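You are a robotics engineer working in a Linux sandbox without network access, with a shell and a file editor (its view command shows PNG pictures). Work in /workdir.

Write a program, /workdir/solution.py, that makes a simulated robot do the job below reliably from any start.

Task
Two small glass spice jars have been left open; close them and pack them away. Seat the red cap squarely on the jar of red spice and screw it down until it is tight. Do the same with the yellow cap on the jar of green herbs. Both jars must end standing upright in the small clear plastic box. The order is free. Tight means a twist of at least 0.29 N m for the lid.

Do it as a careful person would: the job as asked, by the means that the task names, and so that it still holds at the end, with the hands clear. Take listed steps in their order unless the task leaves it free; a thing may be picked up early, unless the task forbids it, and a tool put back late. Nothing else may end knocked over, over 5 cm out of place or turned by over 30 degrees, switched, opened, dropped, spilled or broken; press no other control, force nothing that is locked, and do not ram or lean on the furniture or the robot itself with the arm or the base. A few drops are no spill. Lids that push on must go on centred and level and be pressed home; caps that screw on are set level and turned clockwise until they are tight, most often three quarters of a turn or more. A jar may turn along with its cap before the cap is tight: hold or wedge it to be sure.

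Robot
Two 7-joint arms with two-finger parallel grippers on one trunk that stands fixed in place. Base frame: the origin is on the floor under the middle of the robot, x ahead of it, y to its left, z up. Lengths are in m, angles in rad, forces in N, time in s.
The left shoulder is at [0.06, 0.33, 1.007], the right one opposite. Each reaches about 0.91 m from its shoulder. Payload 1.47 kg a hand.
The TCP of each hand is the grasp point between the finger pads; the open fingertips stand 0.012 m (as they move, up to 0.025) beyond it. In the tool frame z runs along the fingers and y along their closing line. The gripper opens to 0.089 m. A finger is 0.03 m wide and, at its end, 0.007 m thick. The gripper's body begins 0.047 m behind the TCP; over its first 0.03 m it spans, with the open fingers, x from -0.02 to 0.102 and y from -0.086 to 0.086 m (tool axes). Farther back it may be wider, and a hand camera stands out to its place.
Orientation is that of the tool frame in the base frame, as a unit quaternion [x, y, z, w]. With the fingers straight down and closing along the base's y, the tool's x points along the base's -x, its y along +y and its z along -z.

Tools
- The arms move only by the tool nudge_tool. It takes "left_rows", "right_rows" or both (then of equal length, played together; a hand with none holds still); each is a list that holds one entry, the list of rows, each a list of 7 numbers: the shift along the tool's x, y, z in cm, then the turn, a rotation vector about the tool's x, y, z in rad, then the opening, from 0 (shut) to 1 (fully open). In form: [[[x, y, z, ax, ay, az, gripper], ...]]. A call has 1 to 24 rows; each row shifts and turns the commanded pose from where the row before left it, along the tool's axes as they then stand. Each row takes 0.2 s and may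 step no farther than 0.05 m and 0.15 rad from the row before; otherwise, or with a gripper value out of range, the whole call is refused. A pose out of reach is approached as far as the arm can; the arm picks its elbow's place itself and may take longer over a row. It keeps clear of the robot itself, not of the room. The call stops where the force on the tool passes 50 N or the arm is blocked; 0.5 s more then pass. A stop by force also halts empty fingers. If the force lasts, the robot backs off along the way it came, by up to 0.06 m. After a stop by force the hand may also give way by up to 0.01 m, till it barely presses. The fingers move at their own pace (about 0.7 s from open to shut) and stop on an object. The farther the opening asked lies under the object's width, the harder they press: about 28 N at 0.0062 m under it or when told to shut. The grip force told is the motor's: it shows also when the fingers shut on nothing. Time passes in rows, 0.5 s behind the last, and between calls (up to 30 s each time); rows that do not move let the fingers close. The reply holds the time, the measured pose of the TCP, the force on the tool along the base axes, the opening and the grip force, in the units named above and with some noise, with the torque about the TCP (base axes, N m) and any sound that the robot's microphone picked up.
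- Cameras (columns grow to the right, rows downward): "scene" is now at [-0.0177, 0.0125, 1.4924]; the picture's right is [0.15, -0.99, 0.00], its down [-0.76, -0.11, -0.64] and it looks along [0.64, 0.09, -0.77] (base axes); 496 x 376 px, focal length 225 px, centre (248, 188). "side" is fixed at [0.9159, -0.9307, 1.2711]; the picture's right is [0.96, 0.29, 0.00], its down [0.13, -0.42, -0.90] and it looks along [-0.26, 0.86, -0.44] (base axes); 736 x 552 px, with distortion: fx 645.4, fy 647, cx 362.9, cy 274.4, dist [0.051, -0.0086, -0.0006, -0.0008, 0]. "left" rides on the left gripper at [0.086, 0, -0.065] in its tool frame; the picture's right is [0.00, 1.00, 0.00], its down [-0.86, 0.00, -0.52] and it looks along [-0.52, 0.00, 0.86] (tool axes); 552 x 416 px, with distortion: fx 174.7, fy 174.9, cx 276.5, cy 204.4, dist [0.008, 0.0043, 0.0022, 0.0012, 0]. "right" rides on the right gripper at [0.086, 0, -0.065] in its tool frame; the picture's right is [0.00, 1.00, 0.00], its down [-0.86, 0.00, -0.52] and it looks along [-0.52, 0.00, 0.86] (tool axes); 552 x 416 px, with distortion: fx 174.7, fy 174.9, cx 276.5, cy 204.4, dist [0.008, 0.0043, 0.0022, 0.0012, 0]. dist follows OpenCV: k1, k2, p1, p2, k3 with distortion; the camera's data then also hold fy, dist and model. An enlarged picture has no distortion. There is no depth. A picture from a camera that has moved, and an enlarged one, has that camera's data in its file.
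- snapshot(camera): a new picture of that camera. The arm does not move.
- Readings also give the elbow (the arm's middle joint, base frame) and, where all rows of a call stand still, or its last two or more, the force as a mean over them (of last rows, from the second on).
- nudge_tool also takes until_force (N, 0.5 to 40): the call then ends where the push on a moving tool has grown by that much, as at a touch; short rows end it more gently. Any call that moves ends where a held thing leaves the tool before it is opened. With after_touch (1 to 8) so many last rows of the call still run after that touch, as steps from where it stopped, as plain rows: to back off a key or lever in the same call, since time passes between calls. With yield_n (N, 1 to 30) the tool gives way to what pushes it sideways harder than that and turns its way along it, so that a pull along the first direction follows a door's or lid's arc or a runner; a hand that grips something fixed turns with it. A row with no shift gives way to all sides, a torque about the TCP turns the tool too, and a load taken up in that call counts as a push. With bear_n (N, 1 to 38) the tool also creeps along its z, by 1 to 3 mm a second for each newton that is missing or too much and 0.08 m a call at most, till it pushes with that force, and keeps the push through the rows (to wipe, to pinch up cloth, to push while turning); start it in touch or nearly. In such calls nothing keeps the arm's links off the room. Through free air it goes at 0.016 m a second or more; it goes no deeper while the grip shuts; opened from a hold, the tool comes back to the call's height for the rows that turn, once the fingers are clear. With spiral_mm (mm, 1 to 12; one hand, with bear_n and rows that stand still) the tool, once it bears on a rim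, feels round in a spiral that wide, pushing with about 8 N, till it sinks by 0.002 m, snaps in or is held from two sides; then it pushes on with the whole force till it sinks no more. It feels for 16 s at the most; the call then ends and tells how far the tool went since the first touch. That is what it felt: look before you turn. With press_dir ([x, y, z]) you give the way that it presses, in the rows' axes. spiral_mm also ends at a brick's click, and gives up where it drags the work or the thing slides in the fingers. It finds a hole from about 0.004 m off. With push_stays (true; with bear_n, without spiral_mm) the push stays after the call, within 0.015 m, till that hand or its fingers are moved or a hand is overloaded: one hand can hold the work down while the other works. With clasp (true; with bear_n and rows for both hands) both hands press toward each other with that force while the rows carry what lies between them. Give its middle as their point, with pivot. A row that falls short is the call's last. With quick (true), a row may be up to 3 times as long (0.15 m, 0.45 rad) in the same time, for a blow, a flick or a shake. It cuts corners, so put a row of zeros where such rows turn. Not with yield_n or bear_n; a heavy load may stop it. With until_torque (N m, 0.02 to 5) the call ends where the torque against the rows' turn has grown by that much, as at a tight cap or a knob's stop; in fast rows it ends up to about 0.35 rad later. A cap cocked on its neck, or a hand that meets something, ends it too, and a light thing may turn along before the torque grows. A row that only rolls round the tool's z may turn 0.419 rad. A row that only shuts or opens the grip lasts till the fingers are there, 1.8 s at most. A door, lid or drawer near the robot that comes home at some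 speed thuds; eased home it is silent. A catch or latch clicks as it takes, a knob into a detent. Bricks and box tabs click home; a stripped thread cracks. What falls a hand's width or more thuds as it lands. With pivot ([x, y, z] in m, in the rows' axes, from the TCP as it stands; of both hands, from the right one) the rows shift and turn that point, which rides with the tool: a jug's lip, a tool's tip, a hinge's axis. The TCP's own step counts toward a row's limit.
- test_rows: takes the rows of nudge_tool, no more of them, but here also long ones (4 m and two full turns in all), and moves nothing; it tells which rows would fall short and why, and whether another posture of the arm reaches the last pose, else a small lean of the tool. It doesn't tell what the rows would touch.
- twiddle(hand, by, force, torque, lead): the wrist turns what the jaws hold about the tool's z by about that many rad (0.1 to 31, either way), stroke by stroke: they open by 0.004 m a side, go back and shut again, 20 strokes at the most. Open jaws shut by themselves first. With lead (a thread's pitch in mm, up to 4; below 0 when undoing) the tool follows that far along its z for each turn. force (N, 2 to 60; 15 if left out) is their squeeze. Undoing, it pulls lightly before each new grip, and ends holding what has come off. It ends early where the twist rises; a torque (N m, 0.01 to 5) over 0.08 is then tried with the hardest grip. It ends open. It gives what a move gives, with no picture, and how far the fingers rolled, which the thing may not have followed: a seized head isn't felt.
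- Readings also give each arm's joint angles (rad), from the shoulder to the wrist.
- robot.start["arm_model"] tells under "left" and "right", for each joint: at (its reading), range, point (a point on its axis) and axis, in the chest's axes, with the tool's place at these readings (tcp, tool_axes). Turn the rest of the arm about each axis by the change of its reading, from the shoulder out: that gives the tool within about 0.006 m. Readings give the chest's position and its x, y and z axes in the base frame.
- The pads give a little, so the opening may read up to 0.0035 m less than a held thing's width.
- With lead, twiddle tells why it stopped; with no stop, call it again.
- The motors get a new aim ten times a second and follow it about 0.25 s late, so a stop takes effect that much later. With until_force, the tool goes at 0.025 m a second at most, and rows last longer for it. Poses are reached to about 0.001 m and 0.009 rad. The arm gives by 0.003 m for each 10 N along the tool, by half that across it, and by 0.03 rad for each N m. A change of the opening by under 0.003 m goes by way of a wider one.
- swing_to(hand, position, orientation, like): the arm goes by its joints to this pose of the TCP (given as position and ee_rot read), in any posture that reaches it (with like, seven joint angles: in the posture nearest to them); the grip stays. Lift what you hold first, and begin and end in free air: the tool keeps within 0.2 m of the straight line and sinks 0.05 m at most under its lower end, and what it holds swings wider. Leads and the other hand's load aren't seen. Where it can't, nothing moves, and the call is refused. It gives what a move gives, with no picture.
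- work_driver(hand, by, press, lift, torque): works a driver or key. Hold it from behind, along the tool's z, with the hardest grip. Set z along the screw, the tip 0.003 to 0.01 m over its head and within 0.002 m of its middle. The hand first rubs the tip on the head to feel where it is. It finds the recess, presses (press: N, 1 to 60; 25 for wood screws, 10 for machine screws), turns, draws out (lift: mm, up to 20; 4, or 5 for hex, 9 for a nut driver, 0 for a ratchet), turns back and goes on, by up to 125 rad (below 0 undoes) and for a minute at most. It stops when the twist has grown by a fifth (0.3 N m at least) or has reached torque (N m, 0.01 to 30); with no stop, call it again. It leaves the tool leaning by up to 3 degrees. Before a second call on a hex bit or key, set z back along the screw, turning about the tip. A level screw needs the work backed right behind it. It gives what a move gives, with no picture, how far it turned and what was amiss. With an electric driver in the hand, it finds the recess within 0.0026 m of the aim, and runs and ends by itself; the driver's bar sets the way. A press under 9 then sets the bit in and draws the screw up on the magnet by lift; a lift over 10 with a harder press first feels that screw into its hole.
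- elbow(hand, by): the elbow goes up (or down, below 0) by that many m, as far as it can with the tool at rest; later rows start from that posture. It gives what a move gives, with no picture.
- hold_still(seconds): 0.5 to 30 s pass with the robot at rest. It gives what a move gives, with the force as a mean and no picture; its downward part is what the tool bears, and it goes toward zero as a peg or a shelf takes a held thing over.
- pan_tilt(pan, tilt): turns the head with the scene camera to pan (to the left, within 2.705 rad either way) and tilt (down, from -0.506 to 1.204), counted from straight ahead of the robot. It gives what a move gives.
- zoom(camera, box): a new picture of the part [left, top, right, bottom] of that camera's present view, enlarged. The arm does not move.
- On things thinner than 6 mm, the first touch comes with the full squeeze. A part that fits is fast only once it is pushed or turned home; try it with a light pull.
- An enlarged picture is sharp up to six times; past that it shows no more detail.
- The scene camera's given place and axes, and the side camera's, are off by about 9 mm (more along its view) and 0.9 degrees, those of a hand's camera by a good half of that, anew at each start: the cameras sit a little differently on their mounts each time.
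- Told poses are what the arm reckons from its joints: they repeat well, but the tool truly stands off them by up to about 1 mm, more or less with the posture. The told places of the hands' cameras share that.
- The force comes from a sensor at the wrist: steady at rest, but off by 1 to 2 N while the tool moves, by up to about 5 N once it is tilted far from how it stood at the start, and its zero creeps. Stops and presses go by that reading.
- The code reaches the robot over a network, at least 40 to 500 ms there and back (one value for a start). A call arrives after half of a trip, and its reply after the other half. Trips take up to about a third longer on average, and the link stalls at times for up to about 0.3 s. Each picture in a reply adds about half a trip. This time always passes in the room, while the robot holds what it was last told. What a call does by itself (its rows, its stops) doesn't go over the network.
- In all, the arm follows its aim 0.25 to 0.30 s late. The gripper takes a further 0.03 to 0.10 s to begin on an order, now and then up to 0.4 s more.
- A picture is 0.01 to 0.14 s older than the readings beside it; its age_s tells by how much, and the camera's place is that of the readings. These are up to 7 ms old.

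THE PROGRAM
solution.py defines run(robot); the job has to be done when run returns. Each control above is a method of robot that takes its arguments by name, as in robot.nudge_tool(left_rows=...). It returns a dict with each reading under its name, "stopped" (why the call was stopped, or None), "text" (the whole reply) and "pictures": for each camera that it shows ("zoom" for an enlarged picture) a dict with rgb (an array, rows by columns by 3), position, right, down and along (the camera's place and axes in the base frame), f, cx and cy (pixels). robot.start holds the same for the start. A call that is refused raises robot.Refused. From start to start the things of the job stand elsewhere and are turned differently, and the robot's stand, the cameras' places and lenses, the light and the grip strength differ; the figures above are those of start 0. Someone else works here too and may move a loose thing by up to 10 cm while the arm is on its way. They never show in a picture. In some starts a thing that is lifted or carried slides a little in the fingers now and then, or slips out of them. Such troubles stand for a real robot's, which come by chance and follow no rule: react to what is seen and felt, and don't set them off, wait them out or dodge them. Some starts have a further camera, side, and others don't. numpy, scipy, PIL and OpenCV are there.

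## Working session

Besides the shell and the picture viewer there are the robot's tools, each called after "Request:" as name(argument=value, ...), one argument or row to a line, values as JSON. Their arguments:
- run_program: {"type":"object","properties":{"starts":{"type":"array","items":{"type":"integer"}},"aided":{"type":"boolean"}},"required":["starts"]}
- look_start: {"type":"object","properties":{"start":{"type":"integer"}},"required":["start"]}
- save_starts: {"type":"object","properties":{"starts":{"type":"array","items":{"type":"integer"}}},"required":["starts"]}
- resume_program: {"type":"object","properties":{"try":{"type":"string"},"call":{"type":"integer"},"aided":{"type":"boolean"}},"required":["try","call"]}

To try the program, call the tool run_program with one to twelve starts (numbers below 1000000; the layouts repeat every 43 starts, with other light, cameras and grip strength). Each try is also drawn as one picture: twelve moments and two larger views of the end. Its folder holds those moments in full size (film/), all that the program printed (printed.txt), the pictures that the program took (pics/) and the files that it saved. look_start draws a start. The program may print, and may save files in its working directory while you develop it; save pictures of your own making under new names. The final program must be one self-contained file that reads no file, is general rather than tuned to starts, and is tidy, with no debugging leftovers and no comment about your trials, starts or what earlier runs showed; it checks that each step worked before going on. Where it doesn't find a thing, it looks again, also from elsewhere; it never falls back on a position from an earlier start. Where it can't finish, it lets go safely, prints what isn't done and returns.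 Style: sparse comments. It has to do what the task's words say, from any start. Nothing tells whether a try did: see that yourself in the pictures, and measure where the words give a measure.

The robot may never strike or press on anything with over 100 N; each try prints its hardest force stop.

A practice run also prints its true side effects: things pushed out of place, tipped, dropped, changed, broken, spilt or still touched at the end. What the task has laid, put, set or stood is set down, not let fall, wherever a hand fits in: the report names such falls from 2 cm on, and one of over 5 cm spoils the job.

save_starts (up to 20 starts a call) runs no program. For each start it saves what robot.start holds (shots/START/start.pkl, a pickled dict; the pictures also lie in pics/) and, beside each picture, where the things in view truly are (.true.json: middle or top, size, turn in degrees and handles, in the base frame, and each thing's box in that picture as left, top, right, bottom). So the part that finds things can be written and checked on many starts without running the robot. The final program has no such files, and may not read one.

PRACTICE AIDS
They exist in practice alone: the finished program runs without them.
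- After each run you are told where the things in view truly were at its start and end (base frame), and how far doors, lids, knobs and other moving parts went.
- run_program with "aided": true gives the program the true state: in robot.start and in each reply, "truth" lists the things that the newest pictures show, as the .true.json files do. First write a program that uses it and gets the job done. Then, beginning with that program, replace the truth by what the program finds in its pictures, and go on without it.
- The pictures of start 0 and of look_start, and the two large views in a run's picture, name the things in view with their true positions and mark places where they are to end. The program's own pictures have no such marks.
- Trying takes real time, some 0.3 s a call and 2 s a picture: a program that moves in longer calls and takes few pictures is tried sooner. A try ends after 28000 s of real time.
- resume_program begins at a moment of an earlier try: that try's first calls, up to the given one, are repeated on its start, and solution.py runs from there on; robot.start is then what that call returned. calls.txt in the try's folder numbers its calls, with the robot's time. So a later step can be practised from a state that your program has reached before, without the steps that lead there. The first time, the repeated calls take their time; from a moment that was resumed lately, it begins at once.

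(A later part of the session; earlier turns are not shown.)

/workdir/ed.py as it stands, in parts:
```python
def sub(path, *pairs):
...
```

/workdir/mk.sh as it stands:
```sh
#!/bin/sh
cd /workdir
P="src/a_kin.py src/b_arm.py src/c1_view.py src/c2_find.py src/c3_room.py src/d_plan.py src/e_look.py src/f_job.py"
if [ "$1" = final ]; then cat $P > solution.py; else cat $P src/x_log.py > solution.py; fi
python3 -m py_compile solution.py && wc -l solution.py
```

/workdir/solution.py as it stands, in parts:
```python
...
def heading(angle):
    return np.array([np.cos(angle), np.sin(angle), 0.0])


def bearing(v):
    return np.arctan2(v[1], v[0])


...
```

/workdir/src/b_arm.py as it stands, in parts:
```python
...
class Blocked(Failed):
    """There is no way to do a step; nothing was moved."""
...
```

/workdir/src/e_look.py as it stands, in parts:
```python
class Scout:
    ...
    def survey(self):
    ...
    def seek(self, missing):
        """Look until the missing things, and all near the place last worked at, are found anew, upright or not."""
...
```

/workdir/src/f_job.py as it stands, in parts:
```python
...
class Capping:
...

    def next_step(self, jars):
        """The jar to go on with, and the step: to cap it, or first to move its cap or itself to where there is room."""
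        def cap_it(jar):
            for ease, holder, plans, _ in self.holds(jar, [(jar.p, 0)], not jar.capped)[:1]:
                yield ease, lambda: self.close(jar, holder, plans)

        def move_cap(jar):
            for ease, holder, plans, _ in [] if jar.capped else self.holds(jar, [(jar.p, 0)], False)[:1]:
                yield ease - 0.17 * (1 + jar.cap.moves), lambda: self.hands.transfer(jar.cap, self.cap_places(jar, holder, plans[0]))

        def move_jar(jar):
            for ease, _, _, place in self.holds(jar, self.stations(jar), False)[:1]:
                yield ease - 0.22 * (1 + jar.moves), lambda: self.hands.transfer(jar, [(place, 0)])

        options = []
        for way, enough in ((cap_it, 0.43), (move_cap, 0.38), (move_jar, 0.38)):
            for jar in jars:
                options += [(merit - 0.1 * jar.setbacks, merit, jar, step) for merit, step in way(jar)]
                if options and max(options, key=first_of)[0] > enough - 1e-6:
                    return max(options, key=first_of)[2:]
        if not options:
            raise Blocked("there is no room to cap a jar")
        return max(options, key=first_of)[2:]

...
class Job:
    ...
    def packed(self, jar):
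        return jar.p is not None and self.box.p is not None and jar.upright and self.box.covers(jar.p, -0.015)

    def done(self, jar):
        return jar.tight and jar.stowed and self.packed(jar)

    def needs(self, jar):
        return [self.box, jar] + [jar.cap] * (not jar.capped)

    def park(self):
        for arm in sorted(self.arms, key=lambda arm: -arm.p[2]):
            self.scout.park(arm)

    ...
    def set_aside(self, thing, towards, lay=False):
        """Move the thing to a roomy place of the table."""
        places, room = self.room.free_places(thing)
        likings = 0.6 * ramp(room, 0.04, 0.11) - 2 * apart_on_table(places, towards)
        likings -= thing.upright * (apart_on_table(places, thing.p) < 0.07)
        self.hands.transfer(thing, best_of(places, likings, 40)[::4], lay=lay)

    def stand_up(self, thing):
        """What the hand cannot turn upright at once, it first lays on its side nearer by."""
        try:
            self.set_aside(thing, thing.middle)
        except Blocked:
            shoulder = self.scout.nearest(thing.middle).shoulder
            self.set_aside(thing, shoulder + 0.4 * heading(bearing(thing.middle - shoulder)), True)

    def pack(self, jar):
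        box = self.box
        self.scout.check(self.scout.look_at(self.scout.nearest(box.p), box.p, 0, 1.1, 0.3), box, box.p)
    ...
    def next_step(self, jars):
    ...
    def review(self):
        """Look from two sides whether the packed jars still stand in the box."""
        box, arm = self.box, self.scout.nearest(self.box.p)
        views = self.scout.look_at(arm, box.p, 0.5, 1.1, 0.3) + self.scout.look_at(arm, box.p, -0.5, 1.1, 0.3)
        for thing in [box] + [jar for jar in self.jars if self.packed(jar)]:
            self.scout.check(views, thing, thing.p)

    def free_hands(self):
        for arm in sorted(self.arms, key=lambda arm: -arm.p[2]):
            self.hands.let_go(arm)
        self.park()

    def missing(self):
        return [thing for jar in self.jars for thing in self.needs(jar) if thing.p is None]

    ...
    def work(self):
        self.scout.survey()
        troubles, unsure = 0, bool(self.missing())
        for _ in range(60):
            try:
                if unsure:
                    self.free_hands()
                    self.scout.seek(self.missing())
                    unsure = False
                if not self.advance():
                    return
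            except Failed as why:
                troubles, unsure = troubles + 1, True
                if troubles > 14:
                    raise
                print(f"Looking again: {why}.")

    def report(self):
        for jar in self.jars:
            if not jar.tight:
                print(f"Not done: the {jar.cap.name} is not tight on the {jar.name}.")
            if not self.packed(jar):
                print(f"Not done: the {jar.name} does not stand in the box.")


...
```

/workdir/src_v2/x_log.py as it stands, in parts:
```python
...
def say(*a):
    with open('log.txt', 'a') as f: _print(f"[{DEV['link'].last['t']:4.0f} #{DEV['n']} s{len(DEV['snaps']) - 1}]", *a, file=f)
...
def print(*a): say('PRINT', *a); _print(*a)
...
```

```bash
cd /workdir && cat src/c2_find.py src/c3_room.py
```

```text
def ring(radius, z, half=(0, 0)):
    """A circle, or a rectangle with its corners rounded by the radius."""
    angles = (np.arange(32) + 0.5) * np.pi / 16
    around = np.column_stack([np.cos(angles), np.sin(angles)])
    return np.column_stack([radius * around + np.sign(around) * half, np.full(32, z)])


def drum(radius, low, high):
    return np.vstack([ring(radius, low), ring(radius, high)])


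def lattice(*spans):
    return np.stack(np.meshgrid(*spans, indexing="ij"), -1).reshape(-1, len(spans))


def placed(points, P, R):
    return points @ R.swapaxes(-1, -2) + P[..., None, :]


class Part:
    """A convex solid, the colours along its outline, and spots that show the first of them.

    Its measures take a view and a stack of poses, and give a share and how much of it could be seen.
    """

    def __init__(self, corners, colours, spots):
        self.corners, self.colours, self.spots = corners, colours, spots

    def outline(self, view, P, R):
        """Pixels of the outline at nearby poses, and the pixel step per metre outward."""
        p, axes = P[len(P) // 2], R[len(P) // 2]
        pixels = view.project(placed(self.corners, p, axes))
        hull = cv2.convexHull(pixels.astype(np.float32), returnPoints=False)[:, 0]
        hull = np.append(hull, hull[0])
        sides = np.diff(pixels[hull], axis=0)
        arc = np.append(0, np.cumsum(np.linalg.norm(sides, axis=1) + 1e-9))
        along = (np.arange(64) + 0.5) / 64 * arc[-1]
        points = np.column_stack([np.interp(along, arc, column) for column in self.corners[hull].T])
        outward = unit(sides[np.searchsorted(arc, along) - 1] @ [[0, -1], [1, 0]] + 1e-12)
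        depth = np.maximum((placed(points, p, axes) - view.eye) @ view.axes[:, 2], 0.02)
        return view.project(placed(points, P, R)), outward * view.f[0] / depth[:, None]

    def filled(self, view, P, R):
        pixels = view.project(placed(self.spots, P, R))
        seen = view.read(view.open, pixels)
        return (seen * view.read(view.colour(self.colours[0]), pixels)).mean(1), seen.mean(1)

    def edged(self, view, P, R, blur=0.003, glare=0.0):
        """Glare is how much an edge counts that has none of its colours."""
        pixels, outward = self.outline(view, P, R)
        step = outward * np.maximum(blur, 1.1 / np.linalg.norm(outward, axis=1))[:, None]
        inner, outer = pixels - step, pixels + step
        seen = view.read(view.open, inner) * view.read(view.open, outer)
        change = np.linalg.norm((view.read(view.tint, inner) - view.read(view.tint, outer)) * [1, 1, 0.5], axis=2)
        colour = np.maximum(view.read(view.colour(*self.colours), inner), glare)
        return (seen * colour * change / (change + 0.2)).mean(1), seen.mean(1)

    def alone(self, view, P, R, margin=0.009):
        pixels, outward = self.outline(view, P, R)
        seen = view.read(view.open, pixels + margin * outward)
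        return (seen * (1 - view.read(view.colour(self.colours[0]), pixels + margin * outward))).mean(1), seen.mean(1)


class Rim:
    """The glass ring of an open jar's mouth."""

    def edged(self, view, P, R, blur=0.003, glare=0.0):
        pixel = np.linalg.norm(P[0] + JAR_H * R[0, :, 2] - view.eye) / view.f[0]
        step = 0.0015 + max(blur, 1.5 * pixel)
        inner, on, outer = (view.project(placed(ring(MOUTH_R + d, JAR_H - 0.001), P, R)) for d in (-step, 0, step))
        glass = view.colour("glass")
        ridge = view.read(glass, on) - (view.read(glass, inner) + view.read(glass, outer)) / 2
        seen = view.read(view.open, on)
        return (seen * np.tanh(3 * ridge)).mean(1), seen.mean(1)


def agreement(measure, views, P, R, **options):
    """Mean of a measure over the views that show the poses, near views counting more."""
    total, weight = np.zeros(len(P)), np.full(len(P), 0.15)
    for view in views:
        share, seen = measure(view, P, R, **options)
        near = np.clip(0.35 / np.linalg.norm(P - view.eye, axis=1), 0, 1.5) ** 2
        total, weight = total + near * share, weight + near * seen
    return total / weight


def likeness(parts, views, P, R, blur=0.003):
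    edges = max(np.mean([agreement(part.edged, views, P, R, blur=blur) for part in parts]), 0)
    return np.sqrt(edges * agreement(parts[0].filled, views, P, R) * agreement(parts[0].alone, views, P, R))[0]


def settle(parts, views, poses, x, spread, glare=0.0):
    """Refine the numbers x of a pose on ever finer lattices."""
    x, spread = np.array(x, float), np.array(spread, float)
    size = 7 if np.count_nonzero(spread) < 3 else 5
    steps = lattice(*(np.linspace(-1, 1, size) if free else [0] for free in spread))
    while spread[0] > 0.0003:
        P, R = poses(x + steps * spread)
        blur = np.clip(0.6 * spread[0], 0.001, 0.008)
        x = x + spread * steps[sum(agreement(part.edged, views, P, R, blur=blur, glare=glare) for part in parts).argmax()]
        spread *= 2.8 / size
    return x


def cap_part(colour, low=0.0):
    corners = np.vstack([drum(CAP_R - 0.0003, low + 0.0005, low + CAP_H - 0.002), ring(CAP_R - 0.0018, low + CAP_H)])
    return Part(corners, [colour], np.vstack([ring(0.012, low + CAP_H)[::4], [0, 0, low + CAP_H / 2]]))


class Thing:
    """One of the job's things, and how it was last seen: p is the middle of its foot, R are its axes."""

    SPACING, HALO, CROWDED, TILTS = 0.007, 3.0, 0.5, [0]

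    def __init__(self, name, parts, radius, height, least):
        self.name, self.parts, self.radius, self.height, self.least = name, parts, radius, height, least
        self.p, self.R, self.moves, self.alarms = None, np.eye(3), 0, 0

    middle = property(lambda self: self.p + self.R[:, 2] * self.height / 2)
    tilt = property(lambda self: np.arccos(np.clip(self.R[2, 2], -1, 1)))
    upright = property(lambda self: self.tilt < 0.1)
    lying = property(lambda self: 1.2 < self.tilt < 2)

    def poses(self, X, level):
        """Feet and axes for rows of x and y of its middle, yaw and tilt, as it rests on that level."""
        R = turn(X[:, 2:3] * UP) @ turn(X[:, 3:] * [0, 1, 0])
        rest = self.radius * np.abs(np.sin(X[:, 3])) + self.height / 2 * np.abs(np.cos(X[:, 3]))
        return np.column_stack([X[:, :2], level + rest]) - R[:, :, 2] * self.height / 2, R

    def yaws(self, tilt):
        return COMPASS if np.sin(tilt) > 0.1 else [0]

    def fit(self, views, room, x):
        """The best resting pose near x, and how well it fits the views."""
        level = room.floor(self, np.array([[*x[:2], 0]]))[0]
        spread = [0.012, 0.012, 0.3 * (len(self.yaws(x[3])) > 1), 0.25 * (0.1 < x[3] < 1.5)]
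        x = settle(self.parts, views, lambda X: self.poses(X, level), x, spread)
        P, R = self.poses(x[None], level)
        return likeness(self.parts, views, P, R), P[0], R[0]

    def adopt(self, fit, p, R, demand=1.0):
        if fit > demand * self.least:
            self.p, self.R = p, R
        return fit > demand * self.least

    def shown(self, views, p):
        """The share of its outline at that place which the best of the views can show."""
        return max((self.parts[0].edged(view, p[None], self.R[None])[1][0] for view in views), default=0)

    def stance(self):
        return [*self.middle[:2], bearing(self.R[:, 1]) - np.pi / 2, self.tilt]

    def rival(self, views, room):
        """How well it fits another place nearby."""
        fit, p, _ = self.search(views, room, self.tilt, self.p)
        return fit if fit and np.linalg.norm(p - self.p) > 0.02 and self.shown(views, p) > 0.7 else 0

    def confirm(self, views, room):
        """Whether the views show it about where it was: clearly, or faintly but nowhere better. Each alarm makes the next harder."""
        found, demand = self.fit(views, room, self.stance()), 0.85 ** min(self.alarms, 2)
        there = self.adopt(*found, demand) or found[0] > 0.6 * demand * self.least and found[0] > 0.8 * self.rival(views, room)
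        self.alarms += not there
        return there

    def strayed(self, views, room):
        """Whether the views show it somewhere else instead."""
        gone = self.fit(views, room, self.stance())[0] < 0.8 * self.least
        elsewhere = gone and self.rival(views, room) > (1.2 + 0.4 * self.alarms) * self.least
        self.alarms += elsewhere
        return elsewhere

    def search(self, views, room, tilt, near=None):
        """Its best fit with that tilt: on all the open table, or within 0.13 m of a place."""
        low, high = room.bounds() if near is None else (near[:2] - 0.13, near[:2] + 0.13)
        X = lattice(*(np.arange(a, b, self.SPACING) for a, b in zip(low, high)))
        X = X[(room.read(room.edge, X) > 0.005) & (room.read(room.bulky, X) < self.CROWDED)]
        X = np.vstack([np.column_stack([X, np.tile([yaw, tilt], (len(X), 1))]) for yaw in self.yaws(tilt)])
        if not len(X):
            return 0, None, None
        P, R = self.poses(X, room.level)
        first = self.parts[0]
        centre = first.spots.mean(0)
        around = Part(None, first.colours, centre + (first.spots[::2] - centre) * [self.HALO, self.HALO, 1])
        promise = agreement(first.filled, views, P, R) * (1 - agreement(around.filled, views, P, R))
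        guesses = []
        while promise.max() > 0.1 and len(guesses) < 30:
            i = promise.argmax()
            guesses.append((likeness(self.parts, views, P[i, None], R[i, None], 0.005), i))
            promise[np.linalg.norm(P - P[i], axis=1) < 0.6 * self.radius] = 0
        return max([self.fit(views, room, X[i]) for _, i in sorted(guesses)[-4:]], key=first_of, default=(0, None, None))

    def find(self, views, room, tilts=(0,), demand=1.0):
        options = [self.search(views, room, tilt) for tilt in tilts]
        return self.adopt(*max(options, key=lambda option: option[0] and self.credit(views, *option)), demand)

    def credit(self, views, fit, p, R):
        """The right tilt fits snugly. Things stay upright more often than not, and nothing rests with a slight lean."""
        snug = agreement(self.parts[0].alone, views, p[None], R[None], margin=0.003)[0]
        return fit * snug * (1 if R[2, 2] > 0.9999 else 0.93 * (R[2, 2] < 0.97))

    def grips(self, lay):
        """Pitch, height and depth of the grips that suit it, the best first: to lay it down, or else to stand it."""
        if not lay:
            return self.standing_grips() if self.tilt < 2 else []
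        if self.tilt > 2:
            return [(pitch - np.pi, self.height - height, depth) for pitch, height, depth in self.standing_grips()]
        return [(side - lean, self.height / 2, 0.014) for lean in (0, 0.45, 0.85) for side in (0, np.pi)]

    def distance(self, points):
        local = (points - self.p) @ self.R
        beside = np.hypot(local[..., 0], local[..., 1]) - self.radius
        beyond = np.abs(local[..., 2] - self.height / 2) - self.height / 2
        return np.hypot(np.maximum(beside, 0), np.maximum(beyond, 0))

    def covers(self, points, margin):
        return self.distance(points) < margin

    def balls(self):
        """Balls that cover it, in its own frame."""
        layers = np.linspace(0.009, self.height - 0.009, int(self.height / 0.02) + 1)
        return np.array([[*p, 0.009] for z in layers for p in ring(self.radius - 0.008, z)[::4]])


class Cap(Thing):
    TILTS = [0, np.pi / 2]

    def __init__(self, colour):
        super().__init__(f"{colour} cap", [cap_part(colour)], CAP_R, CAP_H, 0.45)
        self.colour, self.worn = colour, False

    def find(self, views, room, *options):
        if self.worn or not super().find(views, room, *options):
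            return self.worn
        if self.upright and self.hollow(views, room):
            self.p, self.R = self.p + CAP_H * UP, turn([0, np.pi, 0])
        return True

    def hollow(self, views, room):
        """Upside down, it is darker within its upper rim than on it."""
        rings, shades = np.array([ring(radius, CAP_H) for radius in (0.011, 0.013, 0.0165, 0.018)]), []
        for view in views:
            fit, p, _ = self.fit([view], room, self.stance())
            if fit > 0.5 and self.shown([view], p) > 0.95 and np.linalg.norm(view.eye - p) < 0.45:
                light = view.at(view.tint, p + rings)[..., 2]
                shades.append(np.mean(light[2:].max(0) - light[:2].mean(0)))
        return len(shades) > 0 and np.mean(shades) > 0.05

    def standing_grips(self):
        return [(pitch, 0.0025 + 0.01 * np.sin(pitch) + 0.015 * np.cos(pitch), 0.014) for pitch in (DOWN, 1.15, 0.85, 0.55)]


class Jar(Thing):
    TILTS = [0, 0.6, np.pi / 2]

    def __init__(self, contents, cap):
        self.body = Part(drum(JAR_R - 0.001, 0.002, 0.067), [contents, "label"], np.vstack([ring(0.01, 0.066)[::4], [0, 0, 0.066]]))
        self.top = cap_part(cap.colour, CLOSED_H - CAP_H)
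        super().__init__(f"jar of {contents}", [self.body, Rim()], JAR_R, JAR_H, 0.29)
        self.cap, self.tight, self.stowed, self.turned, self.setbacks = cap, False, False, 0.0, 0

    capped = property(lambda self: self.cap.worn)

    def wear_cap(self, worn):
        self.cap.worn = worn
        self.parts, self.height, self.least = ([self.top, self.body], CLOSED_H, 0.36) if worn else ([self.body, Rim()], JAR_H, 0.29)
        if worn:
            self.cap.p = None

    def find(self, views, room, *options):
        """A cap that is neither tight nor on the table may sit on the jar."""
        if not self.tight and self.cap.p is None:
            self.wear_cap(True)
            fit, p, R = self.search(views, room, 0)
            if fit > self.cap.least and likeness([self.top], views, p[None], R[None], 0.005) > self.cap.least:
                return self.adopt(fit, p, R)
            self.wear_cap(False)
        return super().find(views, room, *options)

    def standing_grips(self):
        heights = [0.052] if self.lying else [0.068, 0.093] if self.tight else [0.066]
        grips = [(pitch, height, 0.01) for pitch in (DOWN, 1.15, 0.85, 0.6, 0.42, 0.28) for height in heights]
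        return grips + [(0.46, heights[-1], 0.015)]

    def mouth(self, view):
        """The middle of its rim in this close view, by the outline of the cap or of the neck, which is full of lines."""
        span = np.arange(-0.008, 0.0081, 0.0005)
        P = self.p + lattice(span, span, [0])
        R = np.tile(np.eye(3), (len(P), 1, 1))
        if self.capped:
            fit = self.top.edged(view, P, R, 0.0015, 0.7)[0]
        else:
            slope = np.linalg.norm(np.gradient(view.tint, axis=(0, 1)), axis=(0, 3))
            lines = cv2.GaussianBlur(slope / (slope + 0.3), (0, 0), 2)
            pixels, outward = Part(drum(0.0175, 0.0895, JAR_H), None, None).outline(view, P, R)
            fit = (view.read(lines, pixels - 0.002 * outward) - view.read(lines, pixels + 0.002 * outward)).mean(1)
        return P[fit.argmax()] + JAR_H * UP


class Box(Thing):
    SPACING, HALO, CROWDED = 0.015, 2.0, 2.0

    def __init__(self):
        rim, floor = ring(0.02, BOX_H, BOX_RIM - 0.02), ring(0.015, 0.0, BOX_FLOOR - 0.013)
        walls = Part(np.vstack([rim, floor]), ["haze"], (0.7 * rim + 0.3 * floor)[::2] * [0.92, 0.86, 1])
        super().__init__("box", [walls], BOX_RIM[0], BOX_H, 0.42)

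    def yaws(self, tilt):
        return COMPASS[:6]

    def outside(self, points, rise):
        """Signed distance from the walls at that share of their height."""
        corner = np.abs((points - self.p) @ self.R[:, :2]) - BOX_FLOOR - rise * (BOX_RIM - BOX_FLOOR) + 0.015
        return np.linalg.norm(np.maximum(corner, 0), axis=-1) + np.minimum(corner.max(-1), 0) - 0.015

    def distance(self, points):
        height = points[..., 2] - self.p[2]
        wall = np.hypot(self.outside(points, np.clip(height / BOX_H, 0, 1)[..., None]), np.maximum(height - BOX_H, 0))
        return np.minimum(wall, np.hypot(self.outside(points, 1), height - BOX_H))

    def covers(self, points, margin):
        return self.outside(points, 1) < margin


def patches(mask, least):
    labels, _ = ndimage.label(mask)
    return [labels == k for k, size in enumerate(np.bincount(labels.ravel())) if k and size > least]


class Room:
    """The table, the job's things, and as obstacles all the space through which no view has seen bare wood."""

    CELL, TALL = 0.01, 0.16

    def __init__(self, level, things):
        self.level, self.things, self.field = level, things, None
        self.grid = plane(np.arange(-0.1, 1.3, self.CELL / 2), np.arange(-1.3, 1.0, self.CELL / 2), level)
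        self.voxels = self.grid[::2, ::2, None] + (np.arange(self.CELL / 2, self.TALL, self.CELL)[:, None] * UP)
        self.bare, self.cover = np.zeros((2, *self.grid.shape[:2]))
        self.free = np.zeros(self.voxels.shape[:3])
        self.known = np.zeros(self.grid.shape[:2], bool)

    def carve(self, view):
        wood = cv2.erode(view.colour("table") * view.open, np.ones((2, 2)))
        pixels = view.project(self.grid)
        self.bare += view.read(wood, pixels)
        self.cover += view.read(view.open, pixels) / np.linalg.norm(self.grid - view.eye, axis=2) ** 3
        solid = self.free < 0.9
        self.free[solid] += view.at(wood, self.voxels[solid])

    def wood(self):
        pieces = patches(ndimage.binary_opening(self.bare > 0.9, iterations=5), 400)
        if not pieces:
            raise Failed("no table is in view")
        largest = max(piece.sum() for piece in pieces)
        return np.any([piece for piece in pieces if piece.sum() > 0.2 * largest], 0)

    def bounds(self):
        spots = self.grid[self.wood(), :2]
        return spots.min(0) - 0.05, spots.max(0) + 0.05

    def update(self):
        sides = spatial.ConvexHull(self.grid[self.wood(), :2][::3]).equations
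        beyond = self.grid[..., :2] @ sides[:, :2].T + sides[:, 2]
        self.edge = -beyond.max(2)
        aisle = (beyond[..., sides[:, 2] > 0].max(2) > -0.015) & ((self.cover > 0) | (self.grid[..., 0] < 0.2))
        for thing in self.things:
            if thing.p is not None:
                self.known |= thing.covers(self.grid, 0.02)
        taken = sum(patches((self.bare < 0.9) & ~self.known & ~aisle, 12), np.zeros_like(aisle))
        glass = self.under_glass(taken & (self.edge > 0.02))
        taken |= glass > 0
        self.bulky = sum(patches(taken & (self.edge > 0.02), 800), np.zeros_like(aisle))
        tops = ((self.free < 0.9) * np.arange(1, self.free.shape[2] + 1)).max(2)
        self.tops = np.maximum(tops, 2 + glass[::2, ::2] / self.CELL) * ndimage.binary_dilation(taken)[::2, ::2]
        self.field = (ndimage.distance_transform_edt(np.arange(30) >= self.tops[..., None]) - 0.5) * self.CELL

    def under_glass(self, taken):
        """Wood within a thin round rim lies under a glass lid: the height to allow for it."""
        height = np.zeros(taken.shape)
        for patch in patches(taken, 150):
            spots = self.grid[patch, :2]
            middle, radius = cv2.minEnclosingCircle(spots.astype(np.float32))
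            if 0.07 < radius < 0.17 and np.median(np.linalg.norm(spots - middle, axis=1)) > 0.82 * radius:
                height = np.maximum(height, 0.4 * (radius - np.linalg.norm(self.grid[..., :2] - middle, axis=2)))
        return height

    def floor(self, thing, places):
        """The height that the thing would rest on at these places."""
        box = self.things[0]
        inside = box.covers(places, 0) if box.p is not None and thing is not box else np.zeros(len(places))
        return self.level + BOX_BASE * inside

    def read(self, chart, places):
        index = (places[:, :2] - self.grid[0, 0, :2]).T / (self.CELL / 2)
        return ndimage.map_coordinates(chart.astype(float), index, order=1)

    def inland(self, place):
        return self.read(self.edge, place[None])[0] > 0.035

    def distance(self, points, skip=()):
        """From points to the nearest thing on the table."""
        if self.field is None:
            return points[..., 2] - self.level - self.TALL
        index = (points - self.voxels[0, 0, 0]) / self.CELL
        distance = ndimage.map_coordinates(self.field, np.moveaxis(index, -1, 0), order=1, mode="nearest")
        for thing in self.things:
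            if thing.p is not None and thing not in skip:
                distance = np.minimum(distance, thing.distance(points))
        return distance

    def gap(self, centres, radii, skip=(), skimming=False):
        """Smallest gap of each stack of balls. The table's height is well known, so a hand at work may skim it."""
        over = centres[..., 2] - radii - self.level
        return np.minimum(self.distance(centres, skip) - radii, 8 * over + 0.008 if skimming else over).min(1)

    def free_places(self, thing):
        """Places where the thing could stand, and how far they are from the table's edge and from other things."""
        places = self.grid[::6, ::6][self.edge[::6, ::6] > 0.05]
        room = np.minimum(self.read(self.edge, places), self.distance(places + 0.015 * UP, [thing]))
        free = (room > 0.045) & (self.floor(thing, places) == self.level)
        return places[free], room[free]
```

```bash
cd /workdir && cat src/d_plan.py src/e_look.py src/x_log.py
```

```text
def apart(centres, radii, others, sizes):
    """Smallest gap between each stack of balls and the other balls."""
    others = np.broadcast_to(others, (1, *others.shape[-2:])) if others.ndim == 2 else others
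    square = (centres ** 2).sum(2)[:, :, None] + (others ** 2).sum(2)[:, None] - 2 * centres @ others.swapaxes(1, 2)
    return (np.sqrt(np.maximum(square, 0)) - radii[:, None] - sizes).min((1, 2))


def between(p0, R0, p1, R1):
    """Poses along straight moves, for stacks of poses."""
    angle = turn_of(R0.swapaxes(1, 2) @ R1)
    n = int(max(np.linalg.norm(p1 - p0, axis=1).max() / 0.025, np.linalg.norm(angle, axis=1).max() / 0.2)) + 1
    return [(p0 + t * (p1 - p0), R0 @ turn(t * angle)) for t in np.arange(1, n + 1) / n]


class Plan:
    def __init__(self, index, poses, postures, ease, score):
        self.index, self.poses, self.postures, self.ease, self.score = index, poses, postures, ease, score


def by_path(plans):
    """The plans in groups that follow the same path."""
    return [[plan for plan in plans if plan.index == index] for index in dict.fromkeys(plan.index for plan in plans)]


class Planner:
    """Finds postures and ways that keep an arm clear of the room, of itself and of the other arm."""

    LINKS, TRUNK = 25, 11
    MAST = np.array(line([-0.06, 0, 0.8], [-0.04, 0, 1.5], 12, 0.07))

    def __init__(self, room):
        self.room, self.random = room, np.random.default_rng(0)

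    def clearance(self, arm, q, hand, other, skip=(), skimming=False):
        centres, radii = arm.balls(q, hand)
        links, trunk = self.LINKS, self.TRUNK
        return np.minimum.reduce([
            self.room.gap(centres[:, links:], radii[links:], skip, skimming),
            self.room.gap(centres[:, 7:links], radii[7:links], skip) - 0.01,
            apart(centres[:, 7:], radii[7:], self.MAST[:, :3], self.MAST[:, 3]),
            apart(centres[:, 19:], radii[19:], centres[:, :trunk - 3], radii[:trunk - 3]),
            0.8 - (np.abs(centres[..., 1]) + radii)[:, :links - 6].max(1),
            apart(centres[:, 7:links], radii[7:links], *other) - 0.01,
            apart(centres[:, links:], radii[links:], *other) + 0.012])

    def ease(self, arm, q, hand, other, skip):
        """From 0 (just possible) to 1 (ample room all round)."""
        return np.minimum.reduce([self.clearance(arm, q, hand, other, skip, True) / 0.03, (arm.slack(q) - 0.06) / 0.4,
                                  (0.6485 - arm.stretch(q)) / 0.012, np.ones(len(q))])

    def plans(self, arm, paths, hands, liking=None, other=None, tried=40):
        """Ways along the paths (lists of poses joined by straight moves), the best first.

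        hands gives, for the move to each pose, the hand's balls and the things that it may touch.
        """
        if not paths:
            return []
        P = np.array([[p for p, _ in path] for path in paths])
        A = np.array([[R for _, R in path] for path in paths])
        liking = np.zeros(len(paths)) if liking is None else np.array(liking, float)
        other = other or arm.other.shape()
        legs = [[(P[:, 0], A[:, 0])]] + [between(P[:, k - 1], A[:, k - 1], P[:, k], A[:, k]) for k in range(1, P.shape[1])]
        wrist = np.linalg.norm(P - 0.247 * A[..., 2] - arm.shoulder, axis=2)
        room = np.minimum((0.725 - wrist.max(1)) / 0.012, 1)
        close = spatial.distance.cdist(other[0], P.reshape(-1, 3)[::7]).min(1).argsort()
        near = [column[close[:40]] for column in other]
        for leg, (hand, skip) in zip(legs, hands):
            for p, R in leg:
                alive = room > 0
                if alive.any():
                    centres = placed(hand[:, :3], p[alive], R[alive])
                    gap = np.minimum(self.room.gap(centres, hand[:, 3], skip, True), apart(centres, hand[:, 3], *near) + 0.012)
                    room[alive] = np.minimum(room[alive], gap / 0.03)
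        index = np.argsort(-(room + liking))
        index = index[room[index] > 0][:tried]
        if not len(index):
            return []
        seeds = max(16, min(60, 500 // len(index)))
        q = self.random.uniform(0.8 * arm.low, 0.8 * arm.high, (len(index), seeds, 7))
        q[:, 0], q[:, 1:4] = arm.q, arm.q + self.random.normal(0, 0.5, (len(index), 3, 7))
        q, index = q.reshape(-1, 7), np.repeat(index, seeds)
        q, fine = arm.solve(q, P[index, 0], A[index, 0], 40)
        effort = 0.04 * np.linalg.norm((q - arm.q) * [1.5, 1.5, 1, 1, 0.7, 0.7, 0.4], axis=1)
        ease, postures = np.where(fine, 1.0, -1.0), np.zeros((len(q), 0, 7))
        for k, (leg, (hand, skip)) in enumerate(zip(legs, hands)):
            for p, R in leg:
                keep = np.argsort(-(np.minimum(ease, room[index]) + liking[index] - effort))
                keep = keep[ease[keep] > 0][:200 if k else None]
                if not len(keep):
                    return []
                q, index, effort, ease, postures = q[keep], index[keep], effort[keep], ease[keep], postures[keep]
                after, fine = arm.solve(q, p[index], R[index], 6)
                fine &= np.abs(after - q).max(1) < 0.45
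                q = after
                ease = np.where(fine, np.minimum(ease, self.ease(arm, q, hand, other, skip)), -1)
            postures = np.concatenate([postures, q[:, None]], 1)
        score = ease + liking[index] - effort
        return [Plan(index[i], paths[index[i]], postures[i], ease[i], score[i]) for i in np.argsort(-score) if ease[i] > 0]

    def route(self, arm, goal):
        """Postures that lead from the present one to the goal, with the hand above whatever is as tall as a jar."""
        hand, other, start = arm.hand(), arm.other.shape(), arm.q

        def margins(q):
            centres, radii = arm.balls(q, hand)
            height = (centres[..., 2] - radii)[:, self.LINKS:].min(1) - self.room.level
            return np.array([self.clearance(arm, q, hand, other), height - JAR_H + 0.02])

        ends = margins(np.array([start, goal]))

        def free(a, b):
            q = np.linspace(a, b, int(np.abs(b - a).max() / 0.04) + 2)
            near = np.array([np.abs(q - start).max(1), np.abs(q - goal).max(1)])
            needed = np.minimum((ends[..., None] - 0.004 + 0.05 * near).min(1), 0.04)
            return all((margins(q[k::4]) > needed[:, k::4]).all() for k in range(min(4, len(q))))

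        if free(start, goal):
            return [goal]
        vias = (start + goal) / 2 + self.random.normal(0, 1, (600, 7)) * np.linspace(0.15, 1.0, 600)[:, None]
        vias = vias[(arm.slack(vias) > 0.1) & (margins(vias).min(0) > 0.05)]
        vias = vias[np.argsort(np.linalg.norm(vias - start, axis=1) + np.linalg.norm(vias - goal, axis=1))]
        outward, inward = [], []
        for via in vias[:200]:
            first, last = free(start, via), free(via, goal)
            if first and last:
                return [via, goal]
            outward += [via] * first
            inward += [via] * last
        for a in outward[:12]:
            for b in inward[:12]:
                if free(a, b):
                    return [a, b, goal]
        return None

    def travel(self, arm, plans):
        """Bring the arm to the beginning of the best plan that it can get to."""
        missed = []
        for plan in plans:
            goal = plan.postures[0]
            if len(missed) > 7 or any(np.abs(goal - q).max() < 0.3 for q in missed):
                continue
            route = self.route(arm, goal)
            if route:
                steps = [np.linspace(a, b, int(np.abs(b - a).max() / 1.3) + 2)[1:] for a, b in zip([arm.q] + route, route)]
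                if all(arm.swing(q) for q in np.vstack(steps)):
                    return plan
            missed.append(goal)
        raise Blocked(f"there is no clear way for the {arm.side} arm")


class Scout:
    """Looks at the table with the hands' cameras."""

    def __init__(self, link, arms, things):
        self.link, self.arms, self.things = link, arms, things
        self.room = Room(USUAL_TABLE, things)
        self.planner, self.focus = Planner(self.room), None

    def view(self, arm, picture=None):
        """A new view of the table; what the arms hide is left out."""
        picture = picture or self.link.call("snapshot", camera=arm.side)["pictures"][arm.side]
        view = View(picture, arm.side, arm.mount, arm.cast, [each.shape() for each in self.arms])
        self.room.carve(view)
        return view

    def close_up(self, arm):
        """A new view of what is between the fingers."""
        return View(self.link.call("snapshot", camera=arm.side)["pictures"][arm.side], arm.side, arm.mount, arm.cast)

    def check(self, views, thing, expected):
        """Make sure that the thing stands about where expected, and that nothing near it has been moved."""
        self.focus = expected
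        if thing.shown(views, thing.p) > 0.5 and not (thing.confirm(views, self.room) and np.linalg.norm(thing.p - expected) < 0.018):
            raise Failed(f"the {thing.name} is not where it was")
        for other in self.near(thing.p):
            if not any(arm.holds() and other.covers(arm.p, 0.01) for arm in self.arms) and other.strayed(views, self.room):
                raise Failed(f"the {other.name} has been moved")

    def near(self, place):
        return [thing for thing in self.things if thing.p is not None and np.linalg.norm(thing.p - place) < 0.25]

    def park(self, arm):
        side = np.sign(arm.shoulder[1])
        places = [arm.shoulder + offset for offset in ([0.26, 0.08 * side, 0.10], [0.30, 0.12 * side, 0.12])]
        if min(np.linalg.norm(arm.p - place) for place in places) > 0.02:
            paths = [[(place, facing(azimuth, DOWN))] for place in places for azimuth in COMPASS]
            self.planner.travel(arm, self.planner.plans(arm, paths, [(arm.hand(), ())]))

    def look_at(self, arm, target, aside, pitch, distance):
        """A view of the target from about this direction, counted from the shoulder's, in a list; none if out of reach."""
        self.park(arm.other)
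        radial = bearing(target - arm.shoulder)
        choices = lattice([0, -0.3, 0.3, -0.6, 0.6], [0, -0.17, 0.17], [0, 0.06, 0.12, 0.2])
        axes = [facing(radial + aside + yaw, pitch + lean) for yaw, lean, _ in choices]
        paths = [[(target - back * heading(radial) - R @ (distance * GAZE + CAMERA), R)] for R, back in zip(axes, choices[:, 2])]
        plans = self.planner.plans(arm, paths, [(arm.hand(), ())], -np.abs(choices) @ [1, 1.4, 3])
        try:
            self.planner.travel(arm, [plan for plan in plans if plan.ease > 0.5])
        except Blocked:
            return []
        return [self.view(arm)]

    def reachable(self, arm):
        return self.room.wood() & (np.linalg.norm((self.room.grid - arm.shoulder)[..., :2], axis=2) < 0.85)

    def look_further(self, arm):
        """A view of the part of the table that has been seen least."""
        wanted = ndimage.binary_erosion(self.reachable(arm), iterations=8)
        cover = np.where(wanted, ndimage.uniform_filter(self.room.cover, 17), np.inf)
        return self.look_at(arm, self.room.grid.reshape(-1, 3)[cover.argmin()], 0, 0.8, 0.4) if wanted.any() else []

    def survey(self):
        pictures = self.link.robot.start["pictures"]
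        views = [self.view(arm, pictures[arm.side]) for arm in self.arms]
        self.room.carve(View(pictures["scene"]))
        for arm in self.arms[::-1]:
            middle = self.room.grid[self.reachable(arm)].mean(0)
            for direction in ((1.3, 0.84, 0.40), (0, 0.96, 0.42), (-1.3, 0.84, 0.40), (np.pi, DOWN, 0.38)):
                views += self.look_at(arm, middle, *direction)
            views += self.look_further(arm)
        mounts, level = calibrate(views, self.room.level)
        self.room = self.planner.room = Room(level, self.things)
        for arm in self.arms:
            own = [view for view in views if view.side == arm.side]
            arm.mount, arm.cast = mounts[arm.side], np.median([view.cast for view in own], 0)
            for view in own:
                view.cast, view.maps = arm.cast, {}
                self.room.carve(view)
        self.room.update()
        for thing in self.things:
            thing.find(views, self.room)
        self.room.update()

    def nearest(self, place):
        return min(self.arms, key=lambda arm: np.linalg.norm(arm.shoulder - place))

    def look_around(self, place):
        arm = self.nearest(place)
        return sum((self.look_at(arm, place, *way) for way in ((0.8, 1.0, 0.32), (-0.8, 1.0, 0.32), (np.pi, DOWN, 0.32))), [])

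    def tour(self, place):
        """Ever more views: first about the place, if there is one, then of all the table, then from other sides."""
        if place is not None:
            yield self.look_around(place)
        self.room.cover[self.room.edge > 0] = 1e-3
        for arm in self.arms * 2:
            yield self.look_further(arm) + self.look_further(arm)

    def seek(self, missing):
        """Look until the missing things, and all near the place last worked at, are found anew, upright or not."""
        near = [] if self.focus is None else self.near(self.focus)
        sought = lost = [thing for thing in self.things if thing in missing + near]
        views = []
        for more, demand in zip(self.tour(self.focus), (1.2, 1.15, 1.1, 1.05, 1.0)):
            views += more
            self.room.update()
            if len(views) > 1:
                lost = [thing for thing in lost if not thing.find(views, self.room, thing.TILTS, demand)]
            if not lost:
                break
        for thing in lost:
            thing.p = None
        self.room.update()
        for thing in sought:
            if thing in missing and thing.p is not None and (self.focus is None or np.linalg.norm(thing.p - self.focus) > 0.15):
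                thing.find(self.look_around(thing.p), self.room, thing.TILTS)
        self.room.update()


# ---- development logging ----
import time, traceback, pickle
np.set_printoptions(precision=1, suppress=True, linewidth=200)
import os, resource
LIMIT = 1000
def wall():
    open('w', 'w').write('x'); return os.stat('w').st_mtime
DEV = dict(wall={}, n=0, truth=[], link=None, snaps=[])
def say(*a):
    with open('log.txt', 'a') as f: _print(f"[{DEV['link'].last['t']:4.0f} #{DEV['n']} s{len(DEV['snaps']) - 1}]", *a, file=f)
_print = print
def print(*a): say('PRINT', *a); _print(*a)
_call = Link.call
def call(self, name, **k):
    DEV['link'] = self
    if self.last['t'] > LIMIT: raise RuntimeError('dev time limit')
    w0, t0 = wall(), self.last['t']
    try: r = _call(self, name, **k); e = DEV['wall'].setdefault(name, np.zeros(3)); e += [1, wall() - w0, self.last['t'] - t0]
    except Failed as e:
        say('REFUSED', name, e, [round(x, 2) for x in self.last[k['hand'] + '_joint angles']] if 'like' in k else '', [round(x, 2) for x in k.get('like', [])], k.get('hand')); raise
    DEV['n'] += 1
    if r.get('truth'): DEV['truth'] = r['truth']
    if name == 'snapshot':
        arms = DEV['job'].arms
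        DEV['snaps'].append(dict(t=self.last['t'], side=k['camera'], pic=r['pictures'][k['camera']], truth=r.get('truth'), tag=None,
            state={a.side: (a.q, a.width, a.p, a.R, a.mount, a.cast) for a in arms}, level=DEV['job'].room.level))
    if name == 'swing_to' and np.abs(np.array(k['like']) - r[k['hand'] + '_joint angles']).max() > 0.3:
        say('POSTURE', k['hand'], [round(x, 2) for x in k['like']], [round(x, 2) for x in r[k['hand'] + '_joint angles']])
    extra = [l for l in r['text'].split('\n') if l and not any(l.startswith(x) for x in ('t:', 'left_', 'right_', 'chest', 'head', 'truth', 'stops so far')) and 'allow a turn' not in l and 'changed by as much' not in l and 'torque grew' not in l and 'it sank' not in l and name != 'snapshot']
    if extra: say('   text', name, [e[:170] for e in extra])
    return r
Link.call = call
def true_of(thing, near):
    key = {'jar of spice': 'paprika', 'jar of herbs': 'oregano', 'box': 'food box'}.get(thing.name, 'lid')
    c = [t for t in DEV['truth'] if t['name'].startswith(key) and 'centre' in t]
    c.sort(key=lambda t: np.linalg.norm(np.array(t['centre']) - near))
    return c[0] if c else None
def err(thing, p, R=np.eye(3)):
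    t = true_of(thing, p) if p is not None else None
    if t is None: return '-'
    if isinstance(thing, Box): return f"{(p - t['centre'])[:2] * 1000} yaw {(np.degrees(bearing(R[:, 0])) - t['yaw'] + 90) % 180 - 90:.1f}"
    h = CAP_H if isinstance(thing, Cap) else JAR_H
    return f"{(p + R[:, 2] * h / 2 - t['centre']) * 1000} tilt {t['tilt']}/{np.degrees(np.arccos(min(R[2, 2], 1))):.0f}"
_likeness = likeness
def likeness(*a):
    r = _likeness(*a); DEV['fit'] = r; return r
_adopt = Thing.adopt
def adopt(self, fit, *a):
    DEV['fit'] = fit; return _adopt(self, fit, *a)
Thing.adopt = adopt
def wrap_(cls, name, after=None, before=None):
    f = getattr(cls, name)
    def g(self, *a, **k):
        t = time.process_time()
        if before: before(self, *a, **k)
        r = f(self, *a, **k)
        if after:
            m = after(self, r, *a, **k)
            if m: say(name, m, f'({time.process_time() - t:.0f}s)' if time.process_time() - t > 4 else '')
        return r
    setattr(cls, name, g)
def tag(*a): DEV['snaps'][-1]['tag'] = a
wrap_(Thing, 'confirm', lambda s, r, v, room: f"{s.name} {'' if r else 'FALSE '}{DEV['fit']:.2f} {err(s, s.p, s.R)}", lambda s, v, room: tag('confirm', s.name, getattr(s, 'capped', False), s.p))
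wrap_(Thing, 'strayed', lambda s, r, v, room: r and f"{s.name} {err(s, s.p, s.R)}")
wrap_(Thing, 'find', lambda s, r, v, room, *a: type(s) is not Jar and f"{s.name} {'' if r else 'FALSE '}{DEV['fit']:.2f} {err(s, s.p, s.R)}")
wrap_(Jar, 'find', lambda s, r, v, room, *a: f"{s.name}{'*' * int(s.capped)} {'' if r else 'FALSE '}{DEV['fit']:.2f} {err(s, s.p, s.R)}")
wrap_(Jar, 'mouth', lambda s, r, v: (DEV.update(mouth=r), f"{err(s, r - JAR_H * UP)} body {(r - JAR_H * UP - s.p) * 1000}")[1], lambda s, v: tag('mouth', s.name, s.p))
wrap_(Load, 'refit', lambda s, r, arm, v: f"{s.thing.name} {DEV['fit']:.2f} d {(s.p - DEV['lp']) * 1000} err {DEV['e0']} -> {err(s.thing, *s.pose(*arm.here))}",
      lambda s, arm, v: (DEV.update(lp=s.p, e0=err(s.thing, *s.pose(*arm.here))), tag('refit', s.thing.name, arm.side, s.p, s.R)))
def _take(s, r, arm, th, *a):
    R = r.poses[2][1]; m = f"{th.name} {arm.side} pitch {np.degrees(np.arcsin(np.clip(-R[2, 2], -1, 1))):.0f} z {(arm.p[2] - s.room.level) * 1000:.0f}"
    if hasattr(r, 'goal'): m += f" move {apart_on_table(r.goal[0], th.p) * 100:.0f}cm lift {(r.poses[3][0][2] - r.poses[2][0][2]) * 100:.0f}"
    return m + f" ease {r.ease:.2f} w {arm.width} F {arm.reading('gripper_force')} force {arm.reading('force')}"
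wrap_(Hands, 'take', _take)
wrap_(Capping, 'seat', lambda s, r, c, jar, m: f"z {(c.p[2] - jar.p[2] - CAP_GRIP) * 1000:.1f} force {c.reading('force')} err {err(jar, jar.p)}")
wrap_(Arm, 'lower', lambda s, r, *a: f"{r} z {(s.p[2] - DEV['job'].room.level) * 1000:.1f}")
TW = []
def _tw(s, r): TW.append(f"{np.degrees(bearing(s.R[:, 0])):.0f}:{r:.2f}" + (f"/{np.linalg.norm(s.reading('force')[:2]):.0f}N" if np.linalg.norm(s.reading('force')[:2]) > 5 else ''))
wrap_(Arm, 'twist', _tw)
def _screwed(s, r, c, jar, az):
    m = f"turned {jar.turned:.2f} z {(c.p[2] - jar.p[2] - CAP_GRIP) * 1000:.1f} " + ' '.join(TW)
    return m
wrap_(Capping, 'screw', _screwed, before=lambda *a: TW.clear())
wrap_(Scout, 'survey', lambda s, r: f"level {s.room.level:.4f}")
wrap_(Scout, 'look_at', lambda s, r, arm, *a: '' if r else f'{arm.side} FAILED {a}')
_init = Job.__init__
def init(self, robot):
    _init(self, robot); DEV['job'] = self; DEV['link'] = self.scout.link
Job.__init__ = init
_run = run
def run(robot):
    try:
        _run(robot)
    except Exception:
        say('ABORT', traceback.format_exc(limit=-3)); _print(traceback.format_exc(limit=0))
    say('cpu', round(time.process_time()), 'MB', resource.getrusage(0).ru_maxrss // 1000, {k: v.round().astype(int).tolist() for k, v in DEV['wall'].items()})
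    pickle.dump(DEV['snaps'], open('snaps.pkl', 'wb'))
```

```bash
cd /workdir && cat > e1.py <<'EOF'
from ed import sub
sub('src/f_job.py',
'''        try:
            self.set_aside(thing, thing.middle)
        except Blocked:
''', '''        try:
            self.set_aside(thing, thing.middle)
            self.scout.seek([])
        except Blocked:
''',
'''    def next_step(self, jars):
        for jar in jars:
            for thing in self.needs(jar):
                if not thing.upright:
                    return jar, lambda: self.stand_up(thing)
        for jar in jars:
            if jar.tight:
                return jar, lambda: self.pack(jar)
        return self.capping.next_step(jars)
''', '''    def next_step(self, jars):
        ready = [jar for jar in jars if not self.missing([jar])]
        if not ready:
            raise Blocked(f"the {self.missing(jars)[0].name} is nowhere to be seen")
        for jar in ready:
            for thing in self.needs(jar):
                if not thing.upright:
                    return jar, lambda: self.stand_up(thing)
        for jar in ready:
            if jar.tight:
                return jar, lambda: self.pack(jar)
        return self.capping.next_step(ready)
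''',
('    def missing(self):', '    def report(self):'), '''    def missing(self, jars):
        return [thing for jar in jars for thing in self.needs(jar) if thing.p is None]

    def advance(self):
        """Do the next step; tell whether there was one left."""
        self.park()
        jars = [jar for jar in self.jars if not self.done(jar) and jar.setbacks < 9]
        if not jars:
            if any(self.packed(jar) for jar in self.jars):
                self.review()
            return False
        jar = jars[0]
        try:
            jar, step = self.next_step(jars)
            step()
        except Failed as why:
            jar.setbacks += 2 if isinstance(why, Blocked) else 1
            raise
        return True

    def work(self):
        self.scout.survey()
        troubles, unsure = 0, bool(self.missing(self.jars))
        for _ in range(60):
            try:
                if unsure:
                    self.free_hands()
                    self.scout.seek(self.missing(self.jars))
                    unsure = False
                if not self.advance():
                    return
            except Failed as why:
                troubles, unsure = troubles + 1, True
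                if troubles > 14:
                    raise
                print(f"Looking again: {why}.")

''',
'''        except Failed as why:
            print(f"Stopping: {why}.")''', '''        except Exception as why:
            print(f"Stopping: {why}.")''')
sub('src/x_log.py', 'LIMIT = 1000', 'LIMIT = 1250',
'''_run = run
''', '''_work = Job.work
def work(self):
    try: _work(self)
    except Exception:
        say('ABORT', traceback.format_exc(limit=-4)); raise
Job.work = work
_run = run
''')
EOF
cat ed.py; python3 e1.py && sed -n '/def missing/,$p' src/f_job.py && ./mk.sh && OMP_NUM_THREADS=1 timeout 300 python3 fake.py - 17 21 2>&1 | tail -8
```

```text
def sub(path, *pairs):
    path='/workdir/'+path; s=open(path).read()
    for a,b in zip(pairs[::2],pairs[1::2]):
        if isinstance(a,tuple):
            i=s.index(a[0]); j=s.index(a[1],i) if a[1] else len(s); s=s[:i]+b+s[j:]
        else:
            assert a in s,(path,a); s=s.replace(a,b)
    open(path,'w').write(s)
    def missing(self, jars):
        return [thing for jar in jars for thing in self.needs(jar) if thing.p is None]

    def advance(self):
        """Do the next step; tell whether there was one left."""
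        self.park()
        jars = [jar for jar in self.jars if not self.done(jar) and jar.setbacks < 9]
        if not jars:
            if any(self.packed(jar) for jar in self.jars):
                self.review()
            return False
        jar = jars[0]
        try:
            jar, step = self.next_step(jars)
            step()
        except Failed as why:
            jar.setbacks += 2 if isinstance(why, Blocked) else 1
            raise
        return True

    def work(self):
        self.scout.survey()
        troubles, unsure = 0, bool(self.missing(self.jars))
        for _ in range(60):
            try:
                if unsure:
                    self.free_hands()
                    self.scout.seek(self.missing(self.jars))
                    unsure = False
                if not self.advance():
                    return
            except Failed as why:
                troubles, unsure = troubles + 1, True
                if troubles > 14:
                    raise
                print(f"Looking again: {why}.")

    def report(self):
        for jar in self.jars:
            if not jar.tight:
                print(f"Not done: the {jar.cap.name} is not tight on the {jar.name}.")
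            if not self.packed(jar):
                print(f"Not done: the {jar.name} does not stand in the box.")


def run(robot):
    job = Job(robot)
    for stage in (job.work, job.free_hands):
        try:
            stage()
        except Exception as why:
            print(f"Stopping: {why}.")
    job.report()
1800 solution.py
17  her:l10(1.00) yel:r90(0.89) her:r49h101>45cm^5(0.95) | spi:l66h75>14cm^2(0.98) spi:r10(1.00) red:l90(0.88) spi:r66h102>41cm^2(0.73) | 70s
21  spi:l10(1.00) red:r90(1.00) spi:r34h99>47cm^2(0.76) | her:l10(0.71) yel:r90(0.76) her:r66h102>50cm^2(0.65) | 76s
```

```bash
cd /workdir && cat > e1.py <<'EOF'
from ed import sub
sub('src/f_job.py',
'''            self.set_aside(thing, thing.middle)
            self.scout.seek([])
''', '''            self.set_aside(thing, thing.middle)
''',
'''heading(bearing(thing.middle - shoulder)), True)
''', '''heading(bearing(thing.middle - shoulder)), True)
        else:
            self.scout.seek([])
''')
EOF
python3 e1.py && ./mk.sh && grep -c "x_drop\|INJECT" solution.py; tail -20 solution.py
```

```text
1801 solution.py
0
wrap_(Scout, 'survey', lambda s, r: f"level {s.room.level:.4f}")
wrap_(Scout, 'look_at', lambda s, r, arm, *a: '' if r else f'{arm.side} FAILED {a}')
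_init = Job.__init__
def init(self, robot):
    _init(self, robot); DEV['job'] = self; DEV['link'] = self.scout.link
Job.__init__ = init
_work = Job.work
def work(self):
    try: _work(self)
    except Exception:
        say('ABORT', traceback.format_exc(limit=-4)); raise
Job.work = work
_run = run
def run(robot):
    try:
        _run(robot)
    except Exception:
        say('ABORT', traceback.format_exc(limit=-3)); _print(traceback.format_exc(limit=0))
    say('cpu', round(time.process_time()), 'MB', resource.getrusage(0).ru_maxrss // 1000, {k: v.round().astype(int).tolist() for k, v in DEV['wall'].items()})
    pickle.dump(DEV['snaps'], open('snaps.pkl', 'wb'))
```

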